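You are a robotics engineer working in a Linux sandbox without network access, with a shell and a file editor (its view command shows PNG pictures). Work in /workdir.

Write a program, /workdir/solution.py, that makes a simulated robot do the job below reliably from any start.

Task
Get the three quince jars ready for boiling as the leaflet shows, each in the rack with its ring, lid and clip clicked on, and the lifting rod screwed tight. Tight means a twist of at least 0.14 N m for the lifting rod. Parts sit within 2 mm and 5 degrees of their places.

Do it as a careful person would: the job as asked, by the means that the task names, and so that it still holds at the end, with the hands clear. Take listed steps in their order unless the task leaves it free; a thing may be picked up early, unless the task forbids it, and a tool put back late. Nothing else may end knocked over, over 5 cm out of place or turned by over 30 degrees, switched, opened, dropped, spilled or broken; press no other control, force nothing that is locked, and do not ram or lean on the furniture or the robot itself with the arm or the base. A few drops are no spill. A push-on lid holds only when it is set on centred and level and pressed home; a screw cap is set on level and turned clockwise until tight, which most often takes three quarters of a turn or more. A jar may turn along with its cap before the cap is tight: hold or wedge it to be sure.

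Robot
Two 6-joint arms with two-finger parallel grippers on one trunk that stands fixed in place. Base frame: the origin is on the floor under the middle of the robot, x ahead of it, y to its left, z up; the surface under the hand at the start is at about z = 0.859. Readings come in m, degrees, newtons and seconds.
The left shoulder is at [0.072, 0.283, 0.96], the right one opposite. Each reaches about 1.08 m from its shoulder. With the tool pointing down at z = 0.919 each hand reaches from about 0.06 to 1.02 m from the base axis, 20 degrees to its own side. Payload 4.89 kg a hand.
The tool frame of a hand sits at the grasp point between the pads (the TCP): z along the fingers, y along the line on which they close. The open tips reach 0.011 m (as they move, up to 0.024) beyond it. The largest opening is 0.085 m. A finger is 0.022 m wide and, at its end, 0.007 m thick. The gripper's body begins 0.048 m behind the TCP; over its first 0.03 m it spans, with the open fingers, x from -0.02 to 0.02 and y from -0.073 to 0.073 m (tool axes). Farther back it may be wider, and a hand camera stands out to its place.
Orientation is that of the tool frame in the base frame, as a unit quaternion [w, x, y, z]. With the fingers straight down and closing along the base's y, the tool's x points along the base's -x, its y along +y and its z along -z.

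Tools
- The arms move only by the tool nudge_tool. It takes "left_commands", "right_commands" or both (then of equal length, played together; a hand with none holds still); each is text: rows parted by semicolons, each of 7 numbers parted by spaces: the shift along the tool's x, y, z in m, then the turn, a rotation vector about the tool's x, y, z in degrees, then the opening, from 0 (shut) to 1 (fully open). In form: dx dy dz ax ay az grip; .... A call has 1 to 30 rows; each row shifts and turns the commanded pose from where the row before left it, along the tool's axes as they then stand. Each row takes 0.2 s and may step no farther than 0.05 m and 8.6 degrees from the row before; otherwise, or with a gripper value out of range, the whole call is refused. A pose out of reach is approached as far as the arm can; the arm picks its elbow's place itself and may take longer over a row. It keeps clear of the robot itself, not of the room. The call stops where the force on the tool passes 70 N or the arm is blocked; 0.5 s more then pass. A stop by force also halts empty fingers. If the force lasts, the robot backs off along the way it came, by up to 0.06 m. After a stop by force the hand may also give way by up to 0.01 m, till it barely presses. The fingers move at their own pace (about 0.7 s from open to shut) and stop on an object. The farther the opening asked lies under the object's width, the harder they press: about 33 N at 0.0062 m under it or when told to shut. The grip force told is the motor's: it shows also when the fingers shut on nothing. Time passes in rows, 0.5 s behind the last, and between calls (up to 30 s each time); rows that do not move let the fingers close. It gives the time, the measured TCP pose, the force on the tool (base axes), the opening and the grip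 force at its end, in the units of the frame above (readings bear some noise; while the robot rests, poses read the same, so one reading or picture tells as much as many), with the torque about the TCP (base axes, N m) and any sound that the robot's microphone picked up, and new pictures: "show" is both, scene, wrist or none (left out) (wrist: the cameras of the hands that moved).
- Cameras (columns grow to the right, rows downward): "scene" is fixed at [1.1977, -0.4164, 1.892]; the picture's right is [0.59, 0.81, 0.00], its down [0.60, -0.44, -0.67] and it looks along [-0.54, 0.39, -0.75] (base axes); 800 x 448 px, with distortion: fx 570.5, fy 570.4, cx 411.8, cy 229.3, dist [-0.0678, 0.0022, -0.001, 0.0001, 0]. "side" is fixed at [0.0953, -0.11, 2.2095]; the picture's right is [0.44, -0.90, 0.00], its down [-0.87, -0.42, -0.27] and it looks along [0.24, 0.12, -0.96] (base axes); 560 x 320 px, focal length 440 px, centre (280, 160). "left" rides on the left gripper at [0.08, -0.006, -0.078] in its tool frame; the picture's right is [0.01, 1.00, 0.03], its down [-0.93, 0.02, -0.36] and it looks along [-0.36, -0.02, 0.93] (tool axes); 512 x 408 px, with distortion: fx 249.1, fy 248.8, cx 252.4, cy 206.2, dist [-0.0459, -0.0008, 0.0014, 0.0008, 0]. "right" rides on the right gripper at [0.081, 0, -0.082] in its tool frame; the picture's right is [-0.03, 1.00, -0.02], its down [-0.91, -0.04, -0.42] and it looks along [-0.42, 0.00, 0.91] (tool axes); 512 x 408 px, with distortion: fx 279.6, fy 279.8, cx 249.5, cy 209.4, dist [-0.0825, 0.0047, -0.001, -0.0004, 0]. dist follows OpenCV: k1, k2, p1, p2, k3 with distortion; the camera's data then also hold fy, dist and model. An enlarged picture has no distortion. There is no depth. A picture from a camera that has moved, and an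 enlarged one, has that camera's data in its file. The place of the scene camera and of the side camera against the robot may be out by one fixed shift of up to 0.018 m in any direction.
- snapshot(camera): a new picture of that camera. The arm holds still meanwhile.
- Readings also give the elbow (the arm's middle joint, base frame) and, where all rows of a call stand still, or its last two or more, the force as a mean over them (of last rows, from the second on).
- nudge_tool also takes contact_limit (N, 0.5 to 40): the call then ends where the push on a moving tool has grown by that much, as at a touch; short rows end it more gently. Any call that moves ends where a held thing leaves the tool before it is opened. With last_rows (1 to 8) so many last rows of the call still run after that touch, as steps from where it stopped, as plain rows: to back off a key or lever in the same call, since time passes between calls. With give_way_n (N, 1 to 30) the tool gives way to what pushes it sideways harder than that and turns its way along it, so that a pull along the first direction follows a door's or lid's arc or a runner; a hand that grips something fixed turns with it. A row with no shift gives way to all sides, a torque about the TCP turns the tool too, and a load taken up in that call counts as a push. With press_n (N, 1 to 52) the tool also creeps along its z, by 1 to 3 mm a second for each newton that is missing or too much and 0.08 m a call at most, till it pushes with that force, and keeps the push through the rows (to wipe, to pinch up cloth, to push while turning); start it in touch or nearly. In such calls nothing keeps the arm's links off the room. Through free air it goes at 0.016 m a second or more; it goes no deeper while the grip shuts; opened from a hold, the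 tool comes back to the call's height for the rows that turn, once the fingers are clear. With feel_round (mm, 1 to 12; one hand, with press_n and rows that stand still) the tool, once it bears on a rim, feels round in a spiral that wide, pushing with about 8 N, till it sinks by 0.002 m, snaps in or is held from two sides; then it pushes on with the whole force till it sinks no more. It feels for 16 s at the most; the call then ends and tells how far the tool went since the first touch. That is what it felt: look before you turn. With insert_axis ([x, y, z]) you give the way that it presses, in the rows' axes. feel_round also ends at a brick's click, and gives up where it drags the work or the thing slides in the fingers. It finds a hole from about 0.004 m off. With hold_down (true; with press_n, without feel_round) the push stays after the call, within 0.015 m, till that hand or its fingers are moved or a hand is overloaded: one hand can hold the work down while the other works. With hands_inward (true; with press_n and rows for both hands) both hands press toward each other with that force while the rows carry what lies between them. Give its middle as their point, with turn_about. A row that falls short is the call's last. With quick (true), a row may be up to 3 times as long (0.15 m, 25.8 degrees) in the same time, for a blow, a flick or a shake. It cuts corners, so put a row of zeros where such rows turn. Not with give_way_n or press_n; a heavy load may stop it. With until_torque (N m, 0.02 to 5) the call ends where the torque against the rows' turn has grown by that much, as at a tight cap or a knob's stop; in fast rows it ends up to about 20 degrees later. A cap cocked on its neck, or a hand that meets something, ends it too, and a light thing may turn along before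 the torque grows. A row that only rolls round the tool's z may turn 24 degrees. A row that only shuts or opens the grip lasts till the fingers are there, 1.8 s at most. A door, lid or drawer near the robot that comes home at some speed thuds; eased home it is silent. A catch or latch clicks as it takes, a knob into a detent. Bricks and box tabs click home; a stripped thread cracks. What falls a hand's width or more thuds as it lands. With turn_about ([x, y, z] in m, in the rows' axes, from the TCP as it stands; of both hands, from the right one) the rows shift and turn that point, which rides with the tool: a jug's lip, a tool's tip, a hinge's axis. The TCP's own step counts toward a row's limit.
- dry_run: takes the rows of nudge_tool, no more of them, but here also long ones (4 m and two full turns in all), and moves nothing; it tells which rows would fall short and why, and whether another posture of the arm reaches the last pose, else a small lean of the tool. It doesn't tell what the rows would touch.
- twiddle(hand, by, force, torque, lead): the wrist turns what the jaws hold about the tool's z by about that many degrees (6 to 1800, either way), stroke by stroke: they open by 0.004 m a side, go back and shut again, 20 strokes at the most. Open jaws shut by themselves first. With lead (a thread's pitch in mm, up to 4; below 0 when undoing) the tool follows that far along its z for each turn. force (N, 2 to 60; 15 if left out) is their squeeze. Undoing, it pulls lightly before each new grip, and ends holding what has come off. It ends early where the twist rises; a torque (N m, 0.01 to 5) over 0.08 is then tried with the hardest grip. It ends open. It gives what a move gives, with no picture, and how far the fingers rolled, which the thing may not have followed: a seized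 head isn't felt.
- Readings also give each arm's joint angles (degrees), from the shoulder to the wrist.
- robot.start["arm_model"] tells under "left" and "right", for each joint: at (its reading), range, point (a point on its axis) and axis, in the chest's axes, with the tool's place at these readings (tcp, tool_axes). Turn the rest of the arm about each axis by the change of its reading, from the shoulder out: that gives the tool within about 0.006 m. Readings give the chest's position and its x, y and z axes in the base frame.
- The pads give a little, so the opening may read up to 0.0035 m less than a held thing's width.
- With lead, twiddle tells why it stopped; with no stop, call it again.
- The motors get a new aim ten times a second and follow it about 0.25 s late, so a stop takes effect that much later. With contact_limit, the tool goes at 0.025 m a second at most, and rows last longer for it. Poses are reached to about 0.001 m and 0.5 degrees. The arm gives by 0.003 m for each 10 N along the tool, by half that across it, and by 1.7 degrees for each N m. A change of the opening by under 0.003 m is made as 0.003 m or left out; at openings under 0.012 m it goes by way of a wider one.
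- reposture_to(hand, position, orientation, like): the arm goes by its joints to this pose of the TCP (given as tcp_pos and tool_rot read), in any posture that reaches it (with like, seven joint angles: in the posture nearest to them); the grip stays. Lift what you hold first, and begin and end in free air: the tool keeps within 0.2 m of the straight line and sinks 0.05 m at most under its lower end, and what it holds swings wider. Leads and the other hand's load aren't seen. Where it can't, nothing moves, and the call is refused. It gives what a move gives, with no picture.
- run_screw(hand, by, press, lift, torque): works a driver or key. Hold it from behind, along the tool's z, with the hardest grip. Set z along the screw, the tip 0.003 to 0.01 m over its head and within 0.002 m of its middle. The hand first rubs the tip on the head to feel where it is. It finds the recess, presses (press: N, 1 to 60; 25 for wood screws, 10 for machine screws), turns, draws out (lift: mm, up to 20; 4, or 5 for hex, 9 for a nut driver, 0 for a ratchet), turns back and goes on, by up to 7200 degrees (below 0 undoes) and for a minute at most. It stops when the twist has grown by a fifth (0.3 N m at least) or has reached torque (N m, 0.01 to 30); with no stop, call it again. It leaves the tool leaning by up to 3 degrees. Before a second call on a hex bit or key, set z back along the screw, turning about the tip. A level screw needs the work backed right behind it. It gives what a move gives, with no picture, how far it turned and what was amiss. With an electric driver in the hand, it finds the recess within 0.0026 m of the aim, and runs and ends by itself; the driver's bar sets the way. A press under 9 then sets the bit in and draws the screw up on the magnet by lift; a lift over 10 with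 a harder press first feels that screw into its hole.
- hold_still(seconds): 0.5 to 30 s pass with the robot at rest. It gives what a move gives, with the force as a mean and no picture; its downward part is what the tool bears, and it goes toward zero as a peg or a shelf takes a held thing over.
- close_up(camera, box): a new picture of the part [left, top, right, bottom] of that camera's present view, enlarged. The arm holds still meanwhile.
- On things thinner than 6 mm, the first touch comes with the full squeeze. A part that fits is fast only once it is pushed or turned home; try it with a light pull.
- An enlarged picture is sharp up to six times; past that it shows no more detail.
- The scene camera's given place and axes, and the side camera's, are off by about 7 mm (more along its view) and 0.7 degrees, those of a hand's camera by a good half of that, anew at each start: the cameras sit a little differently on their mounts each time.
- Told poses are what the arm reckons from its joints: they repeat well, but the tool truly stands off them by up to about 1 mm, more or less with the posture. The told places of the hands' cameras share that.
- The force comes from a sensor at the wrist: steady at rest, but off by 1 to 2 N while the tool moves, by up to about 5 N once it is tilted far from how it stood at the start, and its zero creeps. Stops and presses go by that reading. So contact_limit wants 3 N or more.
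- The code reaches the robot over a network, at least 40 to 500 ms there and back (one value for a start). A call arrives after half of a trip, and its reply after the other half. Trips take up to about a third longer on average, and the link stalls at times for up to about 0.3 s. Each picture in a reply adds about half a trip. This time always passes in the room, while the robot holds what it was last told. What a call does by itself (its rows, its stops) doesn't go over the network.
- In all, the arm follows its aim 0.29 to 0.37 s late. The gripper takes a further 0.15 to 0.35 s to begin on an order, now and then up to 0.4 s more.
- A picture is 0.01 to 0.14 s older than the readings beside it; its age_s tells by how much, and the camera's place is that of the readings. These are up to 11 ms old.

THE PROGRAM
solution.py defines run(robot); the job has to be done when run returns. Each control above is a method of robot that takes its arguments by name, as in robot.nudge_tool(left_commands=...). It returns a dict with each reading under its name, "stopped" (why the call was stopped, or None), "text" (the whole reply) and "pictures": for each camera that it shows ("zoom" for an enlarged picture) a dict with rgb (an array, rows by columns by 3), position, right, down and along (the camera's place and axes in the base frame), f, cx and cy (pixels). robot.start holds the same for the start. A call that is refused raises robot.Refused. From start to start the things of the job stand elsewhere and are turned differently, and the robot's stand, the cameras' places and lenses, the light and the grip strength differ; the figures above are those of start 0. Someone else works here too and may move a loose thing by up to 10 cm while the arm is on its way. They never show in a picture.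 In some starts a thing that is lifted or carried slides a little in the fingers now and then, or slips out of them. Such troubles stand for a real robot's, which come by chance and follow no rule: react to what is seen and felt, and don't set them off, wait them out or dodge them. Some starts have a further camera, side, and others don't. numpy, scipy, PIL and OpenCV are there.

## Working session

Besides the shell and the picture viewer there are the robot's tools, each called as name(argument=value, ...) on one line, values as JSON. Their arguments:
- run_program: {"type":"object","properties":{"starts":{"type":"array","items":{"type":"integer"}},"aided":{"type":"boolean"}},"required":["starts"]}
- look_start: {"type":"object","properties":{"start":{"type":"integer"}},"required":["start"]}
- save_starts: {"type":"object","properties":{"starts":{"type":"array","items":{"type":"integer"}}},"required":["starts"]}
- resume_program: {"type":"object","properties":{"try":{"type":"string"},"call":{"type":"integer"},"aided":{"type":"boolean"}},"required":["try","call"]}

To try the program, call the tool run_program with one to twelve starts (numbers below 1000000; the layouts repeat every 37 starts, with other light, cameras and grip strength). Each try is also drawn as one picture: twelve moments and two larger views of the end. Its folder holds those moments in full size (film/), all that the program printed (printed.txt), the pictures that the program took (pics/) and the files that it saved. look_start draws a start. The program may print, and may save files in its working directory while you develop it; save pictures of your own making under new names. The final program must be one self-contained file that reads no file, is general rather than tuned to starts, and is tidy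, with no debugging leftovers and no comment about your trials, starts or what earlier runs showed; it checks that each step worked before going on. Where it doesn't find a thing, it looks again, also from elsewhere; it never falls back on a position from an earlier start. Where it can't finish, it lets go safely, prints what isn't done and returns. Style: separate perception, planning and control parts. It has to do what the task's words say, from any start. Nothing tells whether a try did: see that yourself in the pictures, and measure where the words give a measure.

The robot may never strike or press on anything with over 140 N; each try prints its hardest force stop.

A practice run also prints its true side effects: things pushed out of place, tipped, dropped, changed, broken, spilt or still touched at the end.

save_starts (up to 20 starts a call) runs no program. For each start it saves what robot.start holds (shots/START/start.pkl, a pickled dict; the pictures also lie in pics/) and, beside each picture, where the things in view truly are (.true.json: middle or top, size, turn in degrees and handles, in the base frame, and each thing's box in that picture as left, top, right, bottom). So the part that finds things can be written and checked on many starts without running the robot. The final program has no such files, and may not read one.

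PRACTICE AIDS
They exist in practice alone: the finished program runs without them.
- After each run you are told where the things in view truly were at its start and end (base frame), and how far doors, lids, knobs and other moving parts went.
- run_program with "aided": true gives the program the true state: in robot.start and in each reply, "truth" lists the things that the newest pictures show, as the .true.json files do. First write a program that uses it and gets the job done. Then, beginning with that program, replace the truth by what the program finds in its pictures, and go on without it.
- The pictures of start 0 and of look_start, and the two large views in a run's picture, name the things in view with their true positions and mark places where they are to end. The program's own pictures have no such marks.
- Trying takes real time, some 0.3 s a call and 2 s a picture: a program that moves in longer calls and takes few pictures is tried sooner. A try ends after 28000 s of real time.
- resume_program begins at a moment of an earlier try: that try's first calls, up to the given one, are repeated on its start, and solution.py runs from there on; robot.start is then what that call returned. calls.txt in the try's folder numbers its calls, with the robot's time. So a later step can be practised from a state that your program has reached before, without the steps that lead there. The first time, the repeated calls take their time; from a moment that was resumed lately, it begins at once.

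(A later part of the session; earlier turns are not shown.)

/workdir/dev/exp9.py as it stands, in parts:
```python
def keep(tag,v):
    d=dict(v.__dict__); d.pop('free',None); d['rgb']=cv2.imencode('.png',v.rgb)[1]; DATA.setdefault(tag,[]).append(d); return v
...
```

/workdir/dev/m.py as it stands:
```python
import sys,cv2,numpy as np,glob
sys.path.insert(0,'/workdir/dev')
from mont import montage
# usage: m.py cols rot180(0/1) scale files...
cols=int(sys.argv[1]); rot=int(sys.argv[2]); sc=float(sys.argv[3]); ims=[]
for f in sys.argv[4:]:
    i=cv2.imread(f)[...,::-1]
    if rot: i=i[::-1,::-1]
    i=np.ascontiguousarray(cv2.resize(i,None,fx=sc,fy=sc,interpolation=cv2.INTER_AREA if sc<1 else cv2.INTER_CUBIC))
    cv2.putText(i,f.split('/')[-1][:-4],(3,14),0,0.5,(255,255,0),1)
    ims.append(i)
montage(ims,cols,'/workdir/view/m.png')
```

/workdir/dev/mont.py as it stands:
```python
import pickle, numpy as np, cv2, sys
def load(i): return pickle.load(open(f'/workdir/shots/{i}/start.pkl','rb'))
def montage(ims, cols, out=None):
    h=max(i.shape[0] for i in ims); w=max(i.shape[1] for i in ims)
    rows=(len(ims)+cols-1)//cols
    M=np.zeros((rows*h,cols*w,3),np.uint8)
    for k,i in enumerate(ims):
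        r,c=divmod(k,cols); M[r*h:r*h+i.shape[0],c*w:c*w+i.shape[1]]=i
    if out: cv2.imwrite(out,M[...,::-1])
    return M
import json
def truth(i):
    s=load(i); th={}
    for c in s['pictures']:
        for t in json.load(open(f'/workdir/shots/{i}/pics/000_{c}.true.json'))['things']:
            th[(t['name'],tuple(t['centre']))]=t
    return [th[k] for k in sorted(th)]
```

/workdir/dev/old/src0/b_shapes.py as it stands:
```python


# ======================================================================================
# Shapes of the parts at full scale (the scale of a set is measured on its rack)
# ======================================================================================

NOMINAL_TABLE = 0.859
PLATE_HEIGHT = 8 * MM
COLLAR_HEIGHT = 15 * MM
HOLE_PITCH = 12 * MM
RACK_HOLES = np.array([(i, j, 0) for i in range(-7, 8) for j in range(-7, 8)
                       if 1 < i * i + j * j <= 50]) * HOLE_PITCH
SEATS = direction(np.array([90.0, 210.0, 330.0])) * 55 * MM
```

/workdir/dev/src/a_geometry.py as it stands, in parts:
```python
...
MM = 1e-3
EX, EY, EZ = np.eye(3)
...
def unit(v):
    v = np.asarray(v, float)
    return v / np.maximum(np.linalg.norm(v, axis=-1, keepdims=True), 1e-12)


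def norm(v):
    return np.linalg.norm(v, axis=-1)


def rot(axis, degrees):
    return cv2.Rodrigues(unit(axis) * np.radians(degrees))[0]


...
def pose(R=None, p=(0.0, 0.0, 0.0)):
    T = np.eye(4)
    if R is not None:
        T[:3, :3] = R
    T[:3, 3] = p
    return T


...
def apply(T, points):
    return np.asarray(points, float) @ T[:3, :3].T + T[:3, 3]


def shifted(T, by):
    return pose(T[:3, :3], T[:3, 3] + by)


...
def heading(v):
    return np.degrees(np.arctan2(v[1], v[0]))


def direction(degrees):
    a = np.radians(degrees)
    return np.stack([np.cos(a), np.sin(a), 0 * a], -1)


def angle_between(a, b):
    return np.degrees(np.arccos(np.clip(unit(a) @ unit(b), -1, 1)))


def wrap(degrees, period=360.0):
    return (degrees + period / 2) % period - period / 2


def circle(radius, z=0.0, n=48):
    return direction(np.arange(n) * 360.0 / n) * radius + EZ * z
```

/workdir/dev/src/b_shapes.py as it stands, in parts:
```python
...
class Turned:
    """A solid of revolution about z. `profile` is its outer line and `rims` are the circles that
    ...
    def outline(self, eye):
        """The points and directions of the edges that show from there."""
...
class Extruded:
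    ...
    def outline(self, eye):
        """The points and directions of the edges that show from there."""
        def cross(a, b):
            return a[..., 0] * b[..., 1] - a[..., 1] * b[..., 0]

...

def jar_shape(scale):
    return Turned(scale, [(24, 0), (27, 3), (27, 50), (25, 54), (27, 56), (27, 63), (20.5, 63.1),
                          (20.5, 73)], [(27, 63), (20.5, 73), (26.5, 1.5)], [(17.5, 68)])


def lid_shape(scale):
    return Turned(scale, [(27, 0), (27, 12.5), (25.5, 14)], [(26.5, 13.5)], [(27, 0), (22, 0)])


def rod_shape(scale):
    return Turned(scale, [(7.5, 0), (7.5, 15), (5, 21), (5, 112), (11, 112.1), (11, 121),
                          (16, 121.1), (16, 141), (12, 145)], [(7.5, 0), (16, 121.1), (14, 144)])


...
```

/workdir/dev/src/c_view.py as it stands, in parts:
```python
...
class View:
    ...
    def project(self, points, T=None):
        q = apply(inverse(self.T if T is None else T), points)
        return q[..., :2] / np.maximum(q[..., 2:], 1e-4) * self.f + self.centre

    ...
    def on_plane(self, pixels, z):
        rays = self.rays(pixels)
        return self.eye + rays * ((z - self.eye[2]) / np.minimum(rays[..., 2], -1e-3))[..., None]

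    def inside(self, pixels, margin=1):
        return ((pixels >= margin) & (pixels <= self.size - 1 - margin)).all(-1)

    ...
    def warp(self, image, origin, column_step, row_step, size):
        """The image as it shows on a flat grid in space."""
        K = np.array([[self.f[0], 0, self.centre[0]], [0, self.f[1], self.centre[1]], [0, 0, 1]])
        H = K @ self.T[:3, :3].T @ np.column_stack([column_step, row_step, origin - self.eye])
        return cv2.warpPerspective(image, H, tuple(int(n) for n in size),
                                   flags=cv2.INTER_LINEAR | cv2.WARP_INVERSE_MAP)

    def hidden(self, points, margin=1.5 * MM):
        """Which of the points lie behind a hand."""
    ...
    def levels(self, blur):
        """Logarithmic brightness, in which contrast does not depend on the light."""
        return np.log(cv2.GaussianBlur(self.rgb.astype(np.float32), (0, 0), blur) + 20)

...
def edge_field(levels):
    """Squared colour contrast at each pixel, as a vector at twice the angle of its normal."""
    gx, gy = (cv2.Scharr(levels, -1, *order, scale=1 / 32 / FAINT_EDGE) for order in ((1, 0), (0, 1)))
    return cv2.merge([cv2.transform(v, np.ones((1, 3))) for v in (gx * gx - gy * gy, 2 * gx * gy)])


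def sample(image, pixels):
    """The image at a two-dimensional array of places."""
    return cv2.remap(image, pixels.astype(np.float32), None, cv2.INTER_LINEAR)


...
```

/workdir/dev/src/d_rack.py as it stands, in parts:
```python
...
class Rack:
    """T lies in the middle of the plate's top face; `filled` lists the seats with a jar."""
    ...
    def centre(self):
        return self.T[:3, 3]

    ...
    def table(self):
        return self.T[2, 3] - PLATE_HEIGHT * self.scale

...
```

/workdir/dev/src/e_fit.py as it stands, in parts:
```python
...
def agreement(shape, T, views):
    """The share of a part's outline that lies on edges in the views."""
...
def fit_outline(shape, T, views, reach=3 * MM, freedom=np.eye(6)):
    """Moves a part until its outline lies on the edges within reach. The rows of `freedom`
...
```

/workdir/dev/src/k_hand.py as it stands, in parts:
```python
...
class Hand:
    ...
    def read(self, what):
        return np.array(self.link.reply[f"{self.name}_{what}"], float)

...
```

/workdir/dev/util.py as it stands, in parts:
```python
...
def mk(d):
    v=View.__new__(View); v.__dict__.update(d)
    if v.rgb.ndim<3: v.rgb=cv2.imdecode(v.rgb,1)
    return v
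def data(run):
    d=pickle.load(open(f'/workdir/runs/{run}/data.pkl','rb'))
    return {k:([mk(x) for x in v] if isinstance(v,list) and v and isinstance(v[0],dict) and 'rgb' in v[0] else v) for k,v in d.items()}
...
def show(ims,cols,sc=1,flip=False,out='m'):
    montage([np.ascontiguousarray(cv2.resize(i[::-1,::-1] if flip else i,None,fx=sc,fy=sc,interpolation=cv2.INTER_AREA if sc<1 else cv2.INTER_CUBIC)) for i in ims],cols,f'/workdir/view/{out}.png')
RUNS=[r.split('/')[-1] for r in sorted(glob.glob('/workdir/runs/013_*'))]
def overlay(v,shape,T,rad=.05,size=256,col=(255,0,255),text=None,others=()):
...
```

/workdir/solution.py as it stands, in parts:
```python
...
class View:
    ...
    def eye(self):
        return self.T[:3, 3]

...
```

View /workdir/view/m.png

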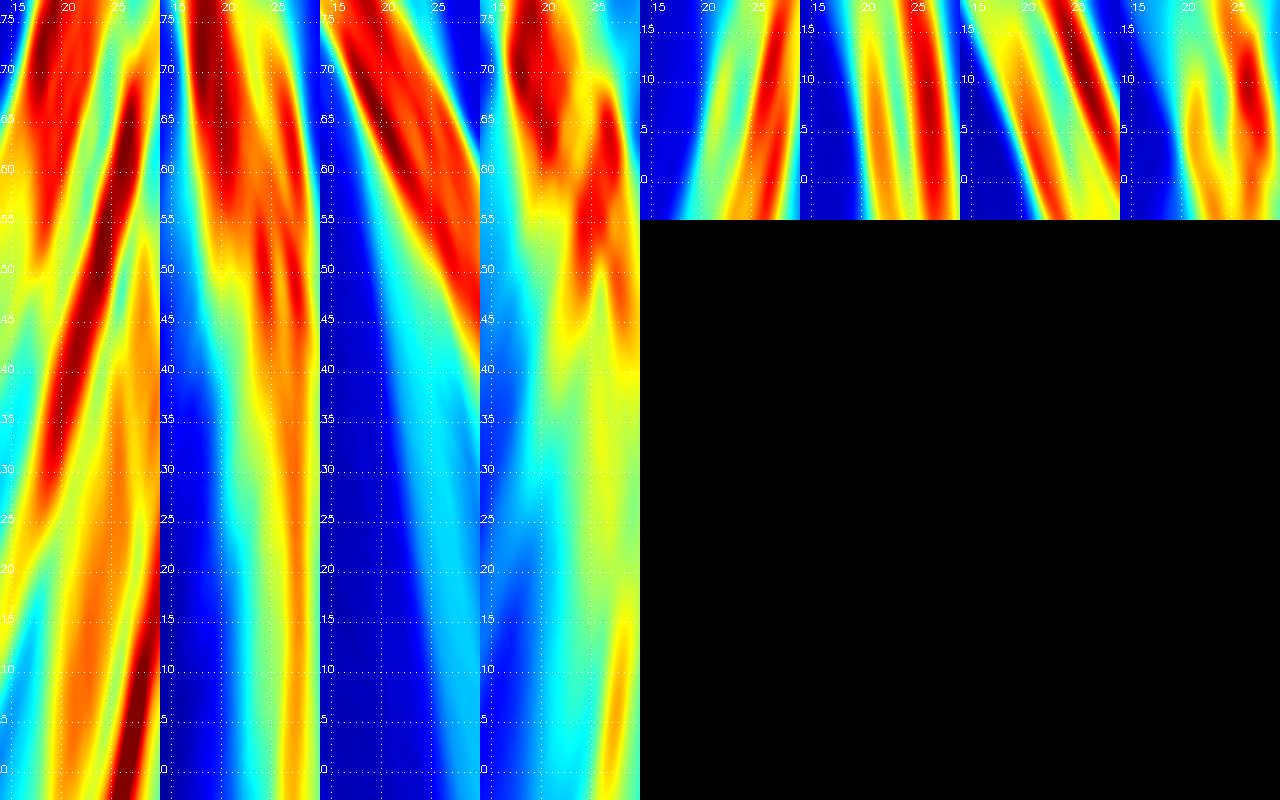

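```bash
cd /workdir && python3 - <<'E'
import sys; sys.path.insert(0,'/workdir/dev')
from util import *
d=pickle.load(open('runs/005_start15/data.pkl','rb')); s=d['s']; ims=[]
J=Turned(s,[(24,0),(27,3),(27,50),(24.5,54.5),(27,58),(27,62.5),(20.5,63.1),(20.5,72),(19.5,73)],[(26.8,62.8),(20.5,63.1),(26.3,1)],[(17.7,70)])
Ld=Turned(s,[(27,0),(27,9),(26,12.5),(24,14)],[(26.3,11.5)],[(27,0.5),(21.3,3)])
for key,name,sh in (('jar','bottling jar',J),('lid','glass lid',Ld)):
    vs=[mk(x) for x in d['shots'][key]]
    for v in vs: v.blockers=()
    c=vs[0].on_plane(vs[0].size/2,.915 if key=='jar' else .887)
    t=min([t for t in d['T0'] if t['name']==name],key=lambda t:norm(np.array(t['centre'])-c))
    T=fit_outline(sh,pose(None,np.array(t['centre'])-sh.middle),vs,2*MM,np.eye(6)[:2]); print(t['centre'],t['foot_top_z'],T[:3,3]*1e3,agreement(sh,T,vs))
    ims+=[overlay(v,sh,T,.047 if key=='jar' else .031,480) for v in vs]
show(ims,3,1,True)
E
```

```text
[0.413, 0.406, 0.914] [0.879, 0.949] [413.021 406.574 879.321] 0.7356855886572534
[0.426, -0.085, 0.887] [0.88, 0.894] [426.576 -85.043 880.349] 0.5890399163058089
```

View /workdir/view/m.png

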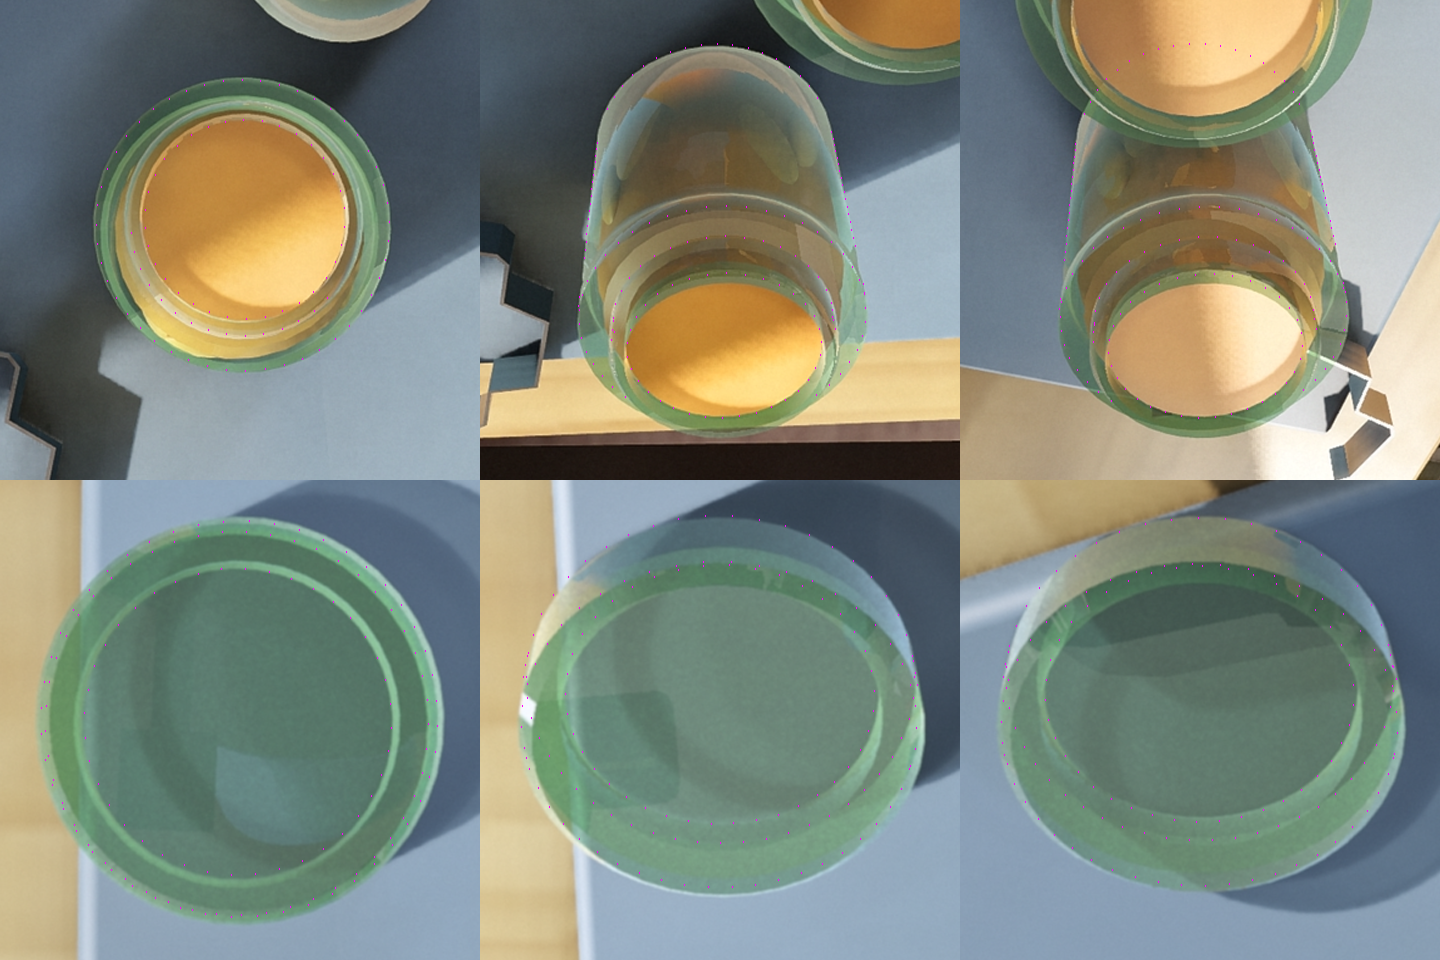

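```bash
cd /workdir && python3 - <<'E'
import sys; sys.path.insert(0,'/workdir/dev')
from util import *
from scipy.optimize import minimize
d=pickle.load(open('runs/005_start15/data.pkl','rb')); s=d['s']
for key,c,zr in (('jar',[413.02,406.57,879.5],(-2,76)),('lid',[426.58,-85.04,880.2],(-3,17))):
    vs=[mk(x) for x in d['shots'][key]]
    rs=np.arange(15,29,.1); zs=np.arange(zr[0],zr[1],.2)
    def acc(c,step=15):
        A=np.zeros((3,len(zs),len(rs))); N=np.zeros(3)
        for v in vs:
            for a in np.arange(0,360,step):
                u=direction(a+heading(v.eye-c)); P=c+(u*rs[None,:,None]+EZ*zs[:,None,None])*MM*s
                uv=v.project(P); tn=v.project(P+np.cross(EZ,u)*MM)-uv; db=2*np.arctan2(tn[...,0],-tn[...,1]); f=sample(v.edges,uv)
                q=np.sqrt(np.maximum(2*(f[...,0]*np.cos(db)+f[...,1]*np.sin(db))-norm(f),0)); g=0 if abs(wrap(a))<60 else 1 if abs(wrap(a))<=120 else 2
                A[g]+=q/(q+1.); N[g]+=1
        return A/N[:,None,None]
    c=np.array(c)*MM
    o=minimize(lambda x:-(acc(c+[x[0]*MM,x[1]*MM,0],30).mean(0)**6).sum(),[0,0],method='Nelder-Mead',options=dict(initial_simplex=[[0,0],[.3,0],[0,.3]],xatol=.03,fatol=1e9)); c=c+[*o.x*MM,0]
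    A=acc(c,10); M=A.mean(0); pk=np.argwhere((M==ndimage.maximum_filter(M,(9,7)))&(M>.3))
    print(key,o.x)
    for i,j in sorted(pk.tolist(),key=lambda p:-M[p[0],p[1]])[:12]: print('  r %.1f z %.1f'%(rs[j],zs[i]),round(M[i,j],2),A[:,i,j].round(2))
E
```

```text
jar [0.135 0.016]
  r 18.1 z 73.0 0.77 [0.8  0.78 0.72]
  r 27.0 z 64.0 0.76 [0.69 0.76 0.82]
  r 18.0 z 69.0 0.75 [0.71 0.72 0.83]
  r 18.7 z 68.2 0.69 [0.58 0.64 0.84]
  r 20.3 z 66.4 0.65 [0.5  0.63 0.83]
  r 20.0 z 72.4 0.64 [0.58 0.67 0.69]
  r 20.4 z 72.4 0.64 [0.66 0.56 0.71]
  r 27.3 z 59.6 0.63 [0.72 0.56 0.62]
  r 19.6 z 71.4 0.63 [0.63 0.55 0.7 ]
  r 21.1 z 71.2 0.62 [0.53 0.64 0.69]
  r 21.5 z 65.0 0.6 [0.6  0.57 0.64]
  r 20.4 z 70.4 0.6 [0.58 0.57 0.66]
lid [-0.001 -0.048]
  r 26.8 z 12.4 0.67 [0.66 0.63 0.74]
  r 24.9 z 14.6 0.54 [0.49 0.53 0.59]
  r 21.7 z 8.4 0.52 [0.54 0.55 0.47]
  r 26.9 z 0.2 0.52 [0.52 0.63 0.4 ]
  r 21.7 z 1.6 0.52 [0.42 0.54 0.59]
  r 22.9 z 0.2 0.5 [0.35 0.55 0.6 ]
  r 27.6 z 7.4 0.47 [0.28 0.62 0.5 ]
  r 26.9 z 8.8 0.44 [0.32 0.59 0.4 ]
  r 25.7 z 10.0 0.43 [0.58 0.37 0.34]
  r 27.8 z 2.6 0.43 [0.58 0.41 0.3 ]
  r 22.6 z 4.0 0.39 [0.41 0.45 0.31]
  r 28.2 z 4.6 0.38 [0.38 0.47 0.3 ]
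```

```bash
cd /workdir && python3 - <<'E'
p='dev/src/b_shapes.py'; s=open(p).read()
a=s.index("def jar_shape"); b=s.index("def rod_shape")
s=s[:a]+'''def jar_shape(scale):
    return Turned(scale, [(25, 0), (27, 2), (27, 50), (24.5, 54.5), (27, 58), (27, 63.5), (21, 63.6),
                          (21, 71.5), (20, 73)], [(27, 63.5), (26.3, 1)], [(18, 69)])


def lid_shape(scale):
    return Turned(scale, [(27, 0), (27, 12.4), (25.5, 14)], [(27, 0)], [(26.8, 12.5), (21.7, 8.2)])


'''+s[b:]
open(p,'w').write(s)
E
cat >> dev/src/e_fit.py <<'E'
class EdgeVolume:
    """For each cell of the space over the table and each of eight directions, how well the
    views agree that a level edge runs there."""

    CELL = 3 * MM
    LAYERS = 56
    RIM = 28

    def __init__(self, views, low, high, table):
        self.origin = np.array([*low, table]) - self.CELL * np.array([self.RIM, self.RIM, 0])
        size = 2 * (np.ceil((np.array(high) - low) / self.CELL).astype(int) + 2 * self.RIM)
        grain = self.CELL / 2
        plans = [self.plan_of(view, table, grain) for view in views]
        self.cells = np.zeros((8, self.LAYERS, size[1] // 2, size[0] // 2), np.uint8)
        for layer in range(self.LAYERS):
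            total = np.zeros((size[1], size[0], 3), np.float32)
            for view, plan in zip(views, plans):
                shrink = 1 - layer * self.CELL / (view.eye[2] - table)
                corner = (view.eye - self.origin)[:2] / grain - shrink * (len(plan) // 2)
                a = np.clip(corner, 0, size - 1).astype(int)
                b = np.clip(corner + shrink * len(plan), a + 1, size).astype(int)
                total[a[1]:b[1], a[0]:b[0]] += cv2.warpAffine(
                    plan, np.c_[np.eye(2) * shrink, corner - a], tuple(b - a))
            x, y, count = cv2.split(total)
            x, y = x / (count + 0.5), y / (count + 0.5)
            for k, (c, s, _) in enumerate(direction(np.arange(8) * 45.0)):
                level = np.clip(8 * (c * x + s * y), 0, 6).astype(np.uint8)
                self.cells[k, layer] = cv2.dilate(level, np.ones((3, 3)))[::2, ::2]

    @staticmethod
    def plan_of(view, table, grain):
        """The view's edges laid flat on the table around the point under the camera."""
        half = int(1.1 * (view.eye[2] - table) / grain)
        grid = (np.array([*(view.eye[:2] - half * grain), table]), EX * grain, EY * grain, [2 * half] * 2)
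        field = edge_field(view.warp(view.levels(0.6), *grid))
        valid = cv2.erode(view.warp(view.free, *grid), np.ones((5, 5))).astype(np.float32)
        return np.dstack([field * (valid / (norm(field) + 2))[..., None], valid])

    def matches(self, shape, R, highest):
        """The best places, as (score, pose), for a part turned by R whose lowest point lies
        at most so high over the table."""
        points, tangents = shape.outline(shape.middle + np.array([-0.05, 0.01, 0.3]) @ R)
        points, tangents = (points - shape.middle) @ R.T, tangents @ R.T
        level = np.nonzero(np.abs(tangents[:, 2]) < 0.75)[0]
        level = level[np.linspace(0, len(level) - 1, 42).astype(int)]
        rise = -EZ * ((shape.cloud - shape.middle) @ R[2]).min()
        steps = np.round((points[level] + rise) / self.CELL).astype(int) + [self.RIM, self.RIM, 0]
        turns = np.round((heading(tangents[level].T) + 90) / 22.5).astype(int) % 8
        nz = min(int(highest / self.CELL) + 1, self.LAYERS - steps[:, 2].max())
        ny, nx = np.array(self.cells.shape[2:]) - 2 * self.RIM
        total = np.zeros((nz, ny, nx), np.uint8)
        for (x, y, z), k in zip(steps, turns):
            total += self.cells[k, z:z + nz, y:y + ny, x:x + nx]
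        best, found = total.max(0), []
        for _ in range(8):
            _, score, _, (x, y) = cv2.minMaxLoc(best)
            place = self.origin + self.CELL * np.array([x + self.RIM, y + self.RIM, total[:, y, x].argmax()])
            found.append((score / 252, pose(R, place + rise - R @ shape.middle)))
            cv2.circle(best, (x, y), 8, 0, -1)
        return found


E
cat > dev/t_search.py <<'E'
import sys; sys.path.insert(0,'/workdir/dev')
from util import *
cv2.setNumThreads(1)
def spun(Rs,step,span=360): return [rot(EZ,a)@R for R in Rs for a in np.arange(0,span,step)]
def rests(name):
    I=np.eye(3)
    if name=='bottling jar': return [I]+spun([rot(EY,15)],45)+spun([rot(EY,90)],10)
    if name=='glass lid': return [I]+spun([rot(EY,18)],45)
    if name=='rubber ring': return spun([I],15)
    if name=='lifting rod': return [I]+spun([rot(EY,t) for t in (80,86,92)],4)
    side=rot(EX,90)
    return spun([side]+[rot(direction(a),18)@side for a in (0,90,180,270)],10)+spun([I,rot(EX,180)],10,180)+spun([rot(EX,140),rot(EY,150)],15)
SH={'bottling jar':jar_shape,'glass lid':lid_shape,'rubber ring':ring_shape,'lifting rod':rod_shape,'spring clip':clip_shape}
def nearest_views(views,p,n=6):
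    ok=[v for v in views if v.inside(v.project(p),25) and not v.hidden(p[None],.008)[0]]
    return sorted(ok,key=lambda v:norm(v.eye-p))[:n]
if __name__=='__main__':
  for r in sys.argv[2:] or RUNS:
    d=data(r); T,s=d['rackleft']; rack=Rack(T,s); c=rack.centre[:2]
    for side,lo,hi,names in (('left',(-.28,.02),(.33,.56),('bottling jar','spring clip','lifting rod')),('right',(-.28,-.48),(.25,-.05),('rubber ring','glass lid'))):
        if side not in sys.argv[1]: continue
        vs=d['survey'+side]; t=time.time(); V=EdgeVolume(vs,c+lo,c+hi,rack.table); tv=time.time()-t
        for name in names:
            sh=SH[name](s); t=time.time(); F=sorted((m for R in rests(name) for m in V.matches(sh,R,.03)),key=lambda m:-m[0]); ts=time.time()-t
            tr=[np.array(x['centre']) for x in d['truth'] if x['name']==name]; keep=[]
            for sc,P in F:
                m=apply(P,sh.middle)
                if all(norm(m-k[2])>.025 for k in keep): keep.append((sc,P,m))
                if len(keep)>=9: break
            o=[]; t=time.time()
            for sc,P,m in keep:
                nv=nearest_views(vs,m); P=fit_outline(sh,P,nv); e=min(norm(apply(P,sh.middle)-x) for x in tr)/MM
                o.append(f'{sc*100:.0f}/{agreement(sh,P,nv)*100:.0f}'+(f'[{e:.0f}]' if e<30 else ''))
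            print(r[-2:],name[-4:],f'{tv:.0f},{ts:.1f},{time.time()-t:.1f}s',' '.join(o),flush=True)
E
python3 dev/t_search.py leftright 013_start37 013_start51 013_start62 013_start69
```

```text
37  jar 1,0.1,0.3s 87/82[1] 86/79[1] 86/81[1] 67/34 52/29 52/26 50/30 49/32 47/29
37 clip 1,0.3,0.3s 82/61[1] 77/35 75/44 73/35 73/33 72/37 72/61[0] 70/31 68/33[27]
37  rod 1,0.4,0.4s 91/71[1] 72/52 71/31 69/43 67/39 67/31 66/32 64/51 63/42[20]
37 ring 1,0.0,0.4s 99/84[1] 98/83[1] 97/78[1] 77/45 70/55 65/44 64/52 56/23 54/23
37  lid 1,0.0,0.3s 94/68 93/66 91/66 80/57[3] 80/50[5] 75/52 73/53[5] 60/41 60/39
51  jar 1,0.1,0.3s 91/78[1] 63/31 62/54[6] 52/49[3] 49/26 48/30 48/26 48/24 48/27
51 clip 1,0.4,0.3s 77/61[1] 75/27 75/30 73/54[3] 73/33 73/27 71/31 71/24 67/56[2]
51  rod 1,0.4,0.3s 81/70[1] 75/51 74/49 71/53 71/46 68/31 65/35 65/38 64/0
51 ring 1,0.0,0.4s 100/84[1] 99/85[1] 99/85[1] 68/54 66/55 66/25 63/47 60/41 58/28
51  lid 1,0.0,0.3s 94/73 93/60 90/74 77/59[4] 75/62[5] 71/56[4] 60/44 58/38 58/48
62  jar 2,0.1,0.4s 91/82[1] 88/75[1] 58/28 58/59[1] 55/33 53/35 52/32 51/27 50/25
62 clip 2,0.4,0.3s 79/55[1] 75/29 74/60[2] 70/30 69/33 69/23 67/39 67/33 66/37
62  rod 2,0.4,0.4s 84/53[1] 65/30 64/31 63/40 61/33[21] 60/41 59/24 58/51 58/32
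62 ring 1,0.0,0.4s 99/84[0] 99/87[1] 97/88[1] 77/47 75/55 72/46 67/38 64/29 50/41
62  lid 1,0.0,0.3s 96/68 96/73 94/75 83/57[3] 83/56[3] 79/52[1] 58/42 56/45 55/34
69  jar 2,0.1,0.4s 96/77[1] 95/76[1] 90/78[1] 56/34 53/31 52/36 50/29 50/26 50/24
69 clip 2,0.4,0.3s 76/57[1] 73/30 72/29 71/57[1] 71/43 70/35 69/29 69/23 68/35
69  rod 2,0.4,0.4s 67/29 67/41 65/33 64/58[1] 64/47 64/24 63/41 63/28 60/28
69 ring 1,0.0,0.4s 97/74[1] 96/81[1] 95/75[1] 70/49 69/55 58/41 57/32 57/45 56/33
69  lid 1,0.0,0.3s 93/68 91/59 90/62 81/61[5] 73/55 71/51[6] 69/52[6] 59/38 58/45
```

```bash
cd /workdir && cat > dev/t_v.py <<'E'
from t_search import *
ims=[]
for r in sys.argv[1:]:
    d=data(r); T,s=d['rackleft']; rack=Rack(T,s); c=rack.centre[:2]; vs=d['surveyleft']; V=EdgeVolume(vs,c+(-.28,.02),c+(.33,.56),rack.table)
    name='spring clip'; sh=SH[name](s); F=sorted((m for R in rests(name) for m in V.matches(sh,R,.03)),key=lambda m:-m[0]); keep=[]
    for sc,P in F:
        m=apply(P,sh.middle)
        if all(norm(m-k[2])>.025 for k in keep): keep.append((sc,P,m))
    for sc,P,m in keep[:6]+[min(keep,key=lambda k:norm(k[2]-x['centre'])) for x in d['truth'] if x['name']==name]:
        nv=nearest_views(vs,m); ims.append(overlay(nv[0],sh,P,.055,170,text=f'{sc:.2f}'))
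show(ims,9)
E
cd dev && python3 t_v.py 013_start37 013_start51 013_start62 013_start69 013_start73
```

```text
(no output)
```

View /workdir/view/m.png

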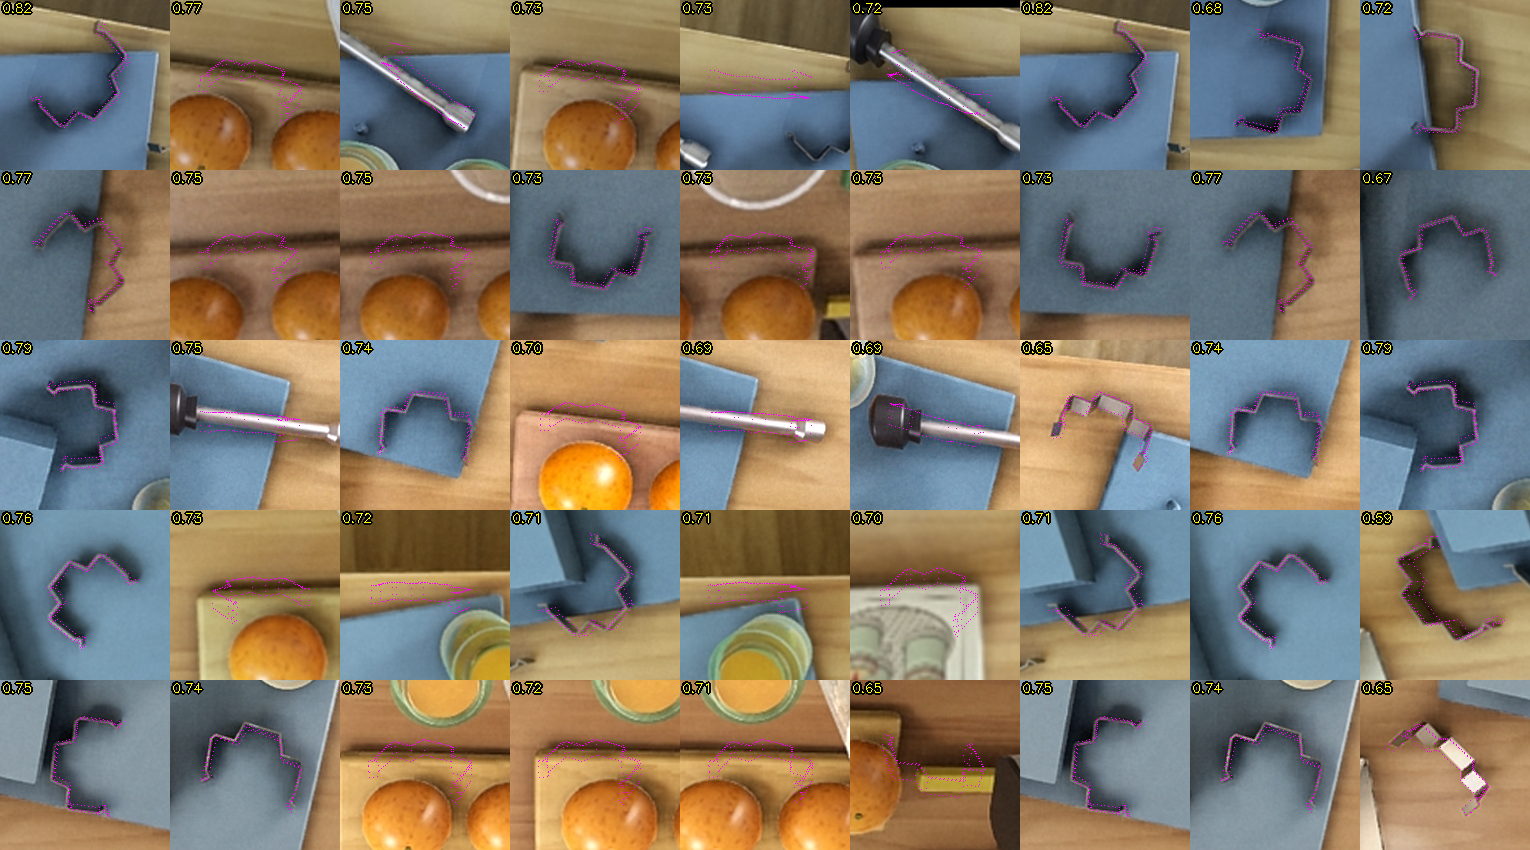

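```bash
cd /workdir && python3 - <<'E'
p='dev/src/e_fit.py'; s=open(p).read()
s=s.replace('''        level = np.nonzero(np.abs(tangents[:, 2]) < 0.75)[0]
        level = level[np.linspace(0, len(level) - 1, 42).astype(int)]
        rise = -EZ * ((shape.cloud - shape.middle) @ R[2]).min()
        steps = np.round((points[level] + rise) / self.CELL).astype(int) + [self.RIM, self.RIM, 0]
        turns = np.round((heading(tangents[level].T) + 90) / 22.5).astype(int) % 8
''','''        turns = np.round((heading(tangents.T) + 90) / 22.5).astype(int) % 8
        level = np.abs(tangents[:, 2]) < 0.75
        weights = np.cumsum(level / np.sqrt(np.bincount(turns, level)[turns] + 4))
        chosen = np.searchsorted(weights, (np.arange(42) + 0.5) / 42 * weights[-1])
        rise = -EZ * ((shape.cloud - shape.middle) @ R[2]).min()
        steps = np.round((points[chosen] + rise) / self.CELL).astype(int) + [self.RIM, self.RIM, 0]
''').replace("zip(steps, turns)","zip(steps, turns[chosen])").replace('''        best, found = total.max(0), []
''','''        best, found = total.max(0), []
        around = cv2.dilate(best, cv2.circle(np.zeros((11, 11), np.uint8), (5, 5), 5, 1))
        best = cv2.subtract(best, around // 2)
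''')
open(p,'w').write(s)
E
cd dev; python3 t_search.py left | grep -v " jar"; python3 t_search.py left 013_start39 013_start43 013_start55 013_start58 013_start64 | grep " jar"
```

```text
37 clip 2,0.4,0.3s 59/61[0] 55/63[0] 46/62[1] 38/34 38/40 36/45 35/30 35/45 33/34
37  rod 2,0.4,0.4s 60/71[1] 34/25 34/39 32/52 32/52 30/34 30/33 30/46 29/24
39 clip 2,0.4,0.3s 58/56[2] 55/57[1] 51/62[2] 41/38 39/35 35/29 35/33 33/27 33/28
39  rod 2,0.4,0.3s 52/56[4] 33/31 33/28 33/33 32/30 32/35 31/36 31/28 31/30
43 clip 1,0.3,0.3s 53/52[3] 51/56[2] 44/49[2] 35/29 35/23 34/30 34/28 32/29 32/32
43  rod 1,0.4,0.3s 56/72[1] 35/44 34/29 32/38 32/31 31/32 31/26 31/29 30/33
45 clip 1,0.4,0.3s 54/57[3] 43/55[2] 39/48[1] 38/30 35/18 35/38 35/21 34/19 33/30
45  rod 1,0.4,0.4s 53/59[1] 31/27 31/31 29/24 29/28 28/22 28/32 28/31 28/28
51 clip 1,0.4,0.3s 57/61[1] 50/54[3] 45/56[2] 37/36 34/33 33/22 33/27 32/28 32/33
51  rod 1,0.4,0.3s 49/70[1] 36/50 34/38 33/49 33/50 31/39 31/37 30/0 30/47
52 clip 1,0.4,0.4s 45/61[2] 42/55[1] 40/49[5] 39/37 35/24 33/32 33/21 32/28 32/26
52  rod 1,0.4,0.4s 50/64[2] 35/42 34/36 33/47 33/33 32/31 32/36 31/34 30/29
55 clip 1,0.4,0.3s 58/56[3] 49/60[1] 42/56[3] 36/32 35/19 35/30 34/28 33/40 32/41
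55  rod 1,0.4,0.3s 54/47[2] 32/21 32/44[22] 31/40 31/28 30/27 30/36 29/27 29/25
58 clip 1,0.4,0.3s 56/62[3] 54/60[2] 54/60[2] 37/36 34/15 33/30 32/38 32/29 32/26
58  rod 1,0.4,0.3s 54/68[1] 33/38 32/30[27] 31/37 31/34 30/40 29/36 29/28[28] 29/31
62 clip 2,0.4,0.3s 60/59[1] 49/71[1] 46/60[2] 40/35 37/36 36/32 35/32 35/27 34/26
62  rod 2,0.5,0.3s 51/53[1] 33/33 32/38 32/28 32/41 31/40 31/31 30/27 30/25
64 clip 1,0.4,0.3s 56/50[2] 54/57[1] 45/58[1] 37/33 37/17 33/28 33/23 33/35 32/40
64  rod 1,0.4,0.3s 50/66[2] 34/40 32/39 31/41 31/26 31/41 31/39 30/21 30/37[27]
69 clip 2,0.3,0.3s 50/57[1] 48/57[1] 41/33 40/46[1] 39/32 36/29 34/22 33/31 33/30
69  rod 2,0.4,0.4s 49/58[1] 33/26 32/25 32/34 31/52 31/25 31/36 30/33 30/30
73 clip 1,0.4,0.3s 58/62[1] 55/63[2] 52/64[1] 35/32 33/26 32/34 32/21 31/24 31/25
73  rod 1,0.4,0.4s 46/56[2] 34/44 30/27 29/50 29/25 29/33 28/21 28/24 28/26[23]
39  jar 2,0.1,0.4s 72/79[1] 70/79[1] 42/56[0] 31/33 31/34 31/24 28/26 27/22 27/24
43  jar 1,0.1,0.4s 65/75[1] 65/73[1] 53/72[2] 29/36 29/25 29/24 29/36 28/34 27/22
55  jar 1,0.1,0.3s 63/74[1] 62/75[1] 32/50[1] 31/29 29/30 28/21 28/22 27/51 26/28
58  jar 1,0.1,0.4s 68/83[1] 59/71[1] 37/55[2] 31/26 29/35 29/26 29/39 28/23 28/29
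64  jar 2,0.1,0.4s 69/76[0] 67/76[1] 36/50[1] 29/36 29/26 28/26 28/29 27/24 26/19
```

```bash
cd /workdir && cat > dev/t_cands.py <<'E'
from t_search import *
OUT={}
for r in RUNS:
    d=data(r); T,s=d['rackleft']; rack=Rack(T,s); c=rack.centre[:2]
    for side,lo,hi,names in (('left',(-.28,.02),(.33,.56),('bottling jar','spring clip','lifting rod')),('right',(-.28,-.48),(.25,-.05),('rubber ring','glass lid'))):
        vs=d['survey'+side]; V=EdgeVolume(vs,c+lo,c+hi,rack.table)
        for name in names:
            sh=SH[name](s); F=sorted((m for R in rests(name) for m in V.matches(sh,R,.03)),key=lambda m:-m[0]); keep=[]
            for sc,P in F:
                m=apply(P,sh.middle)
                if all(norm(m-k[2])>.025 for k in keep): keep.append((sc,P,m))
                if len(keep)>=10: break
            o=[]
            for sc,P,m in keep:
                nv=nearest_views(vs,m); P=fit_outline(sh,P,nv); m=apply(P,sh.middle)
                t=min((x for x in d['truth'] if x['name']==name),key=lambda x:norm(m-x['centre'])); ok=norm(m-t['centre'])<.012
                body={'bottling jar':np.vstack([circle(.012,z,8) for z in (.02,.035,.05)]),'glass lid':np.vstack([circle(q,.01,12) for q in (.01,.017,.023)]),'rubber ring':circle(.024,.003,24),'lifting rod':circle(.008,.133,12),'spring clip':sh.cloud[::5]/s}[name]*s
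                col=None
                if nv:
                    I=np.median(np.vstack([sample(v.levels(.8),v.project(apply(P,body))[None])[0] for v in nv[:3]]),0); O=np.median(np.vstack([sample(v.levels(.8),v.project(apply(P,body.mean(0))+circle(.042,0,24))[None])[0] for v in nv[:3]]),0); col=(I,O)
                o.append((sc,agreement(sh,P,nv),P,t if ok else None,col))
            OUT[r,name]=o
pickle.dump(OUT,open('/tmp/cands.pkl','wb'))
E
cd dev; python3 t_cands.py; python3 - <<'E'
import pickle,numpy as np
O=pickle.load(open('/tmp/cands.pkl','rb'))
f=lambda c:np.array([c[0]-c[1],c[1]-c[2],c.mean()])
for name in ('bottling jar','glass lid','rubber ring','lifting rod'):
    for lab,sel in (('true',lambda t:t and (t['tilt']<45 or 'jar' not in name)),('lying',lambda t:t and t['tilt']>45 and 'jar' in name),('false',lambda t:not t)):
        X=np.array([np.r_[f(c[4][0]),f(c[4][0])-f(c[4][1])] for k in O if k[1]==name for c in O[k] if c[4] and sel(c[3])])
        if len(X): print(name[-4:],lab,len(X),' | '.join(' '.join('%5.2f'%v for v in np.percentile(X[:,i],[0,50,100])) for i in range(6)))
E
```

```text
 jar true 29 -0.03  0.20  0.30 |  0.35  0.56  1.19 |  4.63  4.99  5.27 | -0.15  0.35  0.54 |  0.07  0.63  0.96 | -0.21  0.07  0.41
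 jar lying 7 -0.01  0.13  0.14 |  0.27  0.43  0.46 |  4.49  4.79  5.11 | -0.07 -0.04  0.06 |  0.04  0.16  0.18 | -0.21 -0.10  0.14
 jar false 84 -0.30  0.10  0.51 | -0.15  0.14  1.74 |  3.98  4.90  5.53 | -0.21 -0.00  0.27 | -0.25  0.00  1.23 | -0.70 -0.00  0.55
 lid true 36 -0.31 -0.23 -0.13 |  0.08  0.18  0.27 |  4.24  4.78  4.89 | -0.38 -0.10 -0.02 |  0.07  0.26  0.33 | -0.46 -0.36 -0.22
 lid false 84 -0.17  0.04  0.23 | -0.10  0.10  0.35 |  4.20  4.75  5.11 | -0.09  0.03  0.35 | -0.08  0.09  0.27 | -0.52 -0.23  0.03
ring true 36  0.46  0.57  0.81 | -0.02  0.27  0.53 |  4.41  4.86  5.09 |  0.56  0.71  1.00 |  0.06  0.34  0.67 | -0.26 -0.16 -0.02
ring false 84 -0.32  0.02  0.25 | -0.10  0.14  0.55 |  4.21  4.80  5.11 | -0.39 -0.04  0.07 | -0.20  0.03  0.35 | -0.54 -0.22  0.07
 rod true 12 -0.03  0.05  0.09 | -0.05  0.02  0.10 |  3.83  4.25  4.61 | -0.12  0.04  0.29 | -0.28 -0.12  0.07 | -1.16 -0.70 -0.34
 rod false 107 -0.29  0.16  0.45 | -0.20  0.22  1.71 |  0.00  4.81  5.56 | -0.27  0.01  0.40 | -0.36 -0.01  1.22 | -4.15 -0.11  4.42
```

```bash
cd /workdir && cat > dev/t_near.py <<'E'
from t_search import *
O=pickle.load(open('/tmp/cands.pkl','rb'))
def about(shape,T,R=None,by=0*EZ):
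    m=apply(T,shape.middle); return shifted(pose(R)@shifted(T,-m),m+by)
def refine(shape,T,views):
    T=fit_outline(shape,T,views); best=(agreement(shape,T,views),T)
    for _ in range(2):
        T=best[1]; sight=unit(np.mean([v.eye for v in views],0)-T[:3,3]); tilt=np.degrees(5*MM/norm(shape.cloud-shape.middle).max())
        starts=[about(shape,T,by=sight*k*MM) for k in (-4,4)]+[about(shape,T,rot(direction(a),tilt)) for a in (0,90,180,270)]
        fits=[fit_outline(shape,S,views,1.2*MM) for S in starts]; b=max(((agreement(shape,F,views),F) for F in fits),key=lambda e:e[0])
        if b[0]<best[0]+.003: break
        best=b
    return best
name=[n for n in SH if sys.argv[1] in n.split()[-1]][0]; ims=[]; rows=[]
for r in RUNS:
    d=data(r); T,s=d['rackleft']; sh=SH[name](s)
    for k in d:
        if k.startswith('near '+name):
            t=d['truth '+k]; c=min(O[r,name],key=lambda c:norm(apply(c[2],sh.middle)-t['centre'])); t0=time.time()
            sc,P=refine(sh,c[2],d[k]); e=(apply(P,sh.middle)-t['centre'])/MM; dt=angle_between(P[:3,2],EZ)-t['tilt']
            rows.append([sc,*e,dt,time.time()-t0]); ims.append((norm(e)+abs(dt)/2,overlay(d[k][1],sh,P,.085 if 'rod' in name else .048,256,text=f'{r[-2:]} {sc:.2f} {e.round(1)} {dt:.0f}')))
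rows=np.array(rows); print(name); print(np.percentile(rows,[0,10,50,90,100],axis=0).round(2))
ims.sort(key=lambda e:-e[0]); show([i[1] for i in ims[:6]],6,out='w'+sys.argv[1])
E
cd dev; (for n in jar lid rod; do python3 t_near.py $n; done) > /tmp/a.txt & cd /workdir/dev; for n in clip ring; do python3 t_near.py $n; done; wait; cat /tmp/a.txt; cd ..; python3 dev/m.py 1 0 1 view/wjar.png view/wlid.png view/wclip.png view/wrod.png
```

```text
spring clip
[[ 0.45 -0.76 -1.14 -2.04 -2.1   0.1 ]
 [ 0.59 -0.52 -0.67 -1.34 -1.71  0.1 ]
 [ 0.68 -0.03 -0.11 -0.13 -0.73  0.15]
 [ 0.73  0.69  0.72  0.49  0.67  0.17]
 [ 0.75  0.94  1.2   0.69  3.86  0.17]]
rubber ring
[[ 0.71 -2.89 -1.11 -1.22  2.53  0.12]
 [ 0.73 -1.35 -0.74  0.29  3.01  0.13]
 [ 0.78 -0.76  0.25  1.38  3.85  0.14]
 [ 0.83  0.05  1.18  2.24  4.83  0.15]
 [ 0.84  0.27  2.07  3.31  5.75  0.22]]
bottling jar
[[ 0.58 -1.66 -0.99 -1.15 -3.43  0.1 ]
 [ 0.64 -0.47 -0.59 -0.67 -1.9   0.1 ]
 [ 0.82  0.11 -0.04  0.22  0.46  0.11]
 [ 0.84  0.47  0.6   0.88  0.95  0.18]
 [ 0.85  0.78  1.33  1.53  1.08  0.18]]
glass lid
[[ 0.58 -1.36 -0.94 -6.36 -4.91  0.1 ]
 [ 0.66 -0.95 -0.69 -5.2   1.42  0.11]
 [ 0.71 -0.    0.11 -3.75  4.7   0.17]
 [ 0.74  0.68  0.88 -0.81 17.74  0.18]
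 [ 0.76  1.17  1.52 -0.06 23.48  0.19]]
lifting rod
[[ 0.46 -1.04 -0.89 -2.81 -0.38  0.12]
 [ 0.53 -0.46 -0.79 -2.47 -0.33  0.12]
 [ 0.61  0.23  0.23 -1.79  0.39  0.19]
 [ 0.65  1.06  1.37 -0.9   2.55  0.2 ]
 [ 0.65  1.47  1.57 -0.41  3.99  0.2 ]]
```

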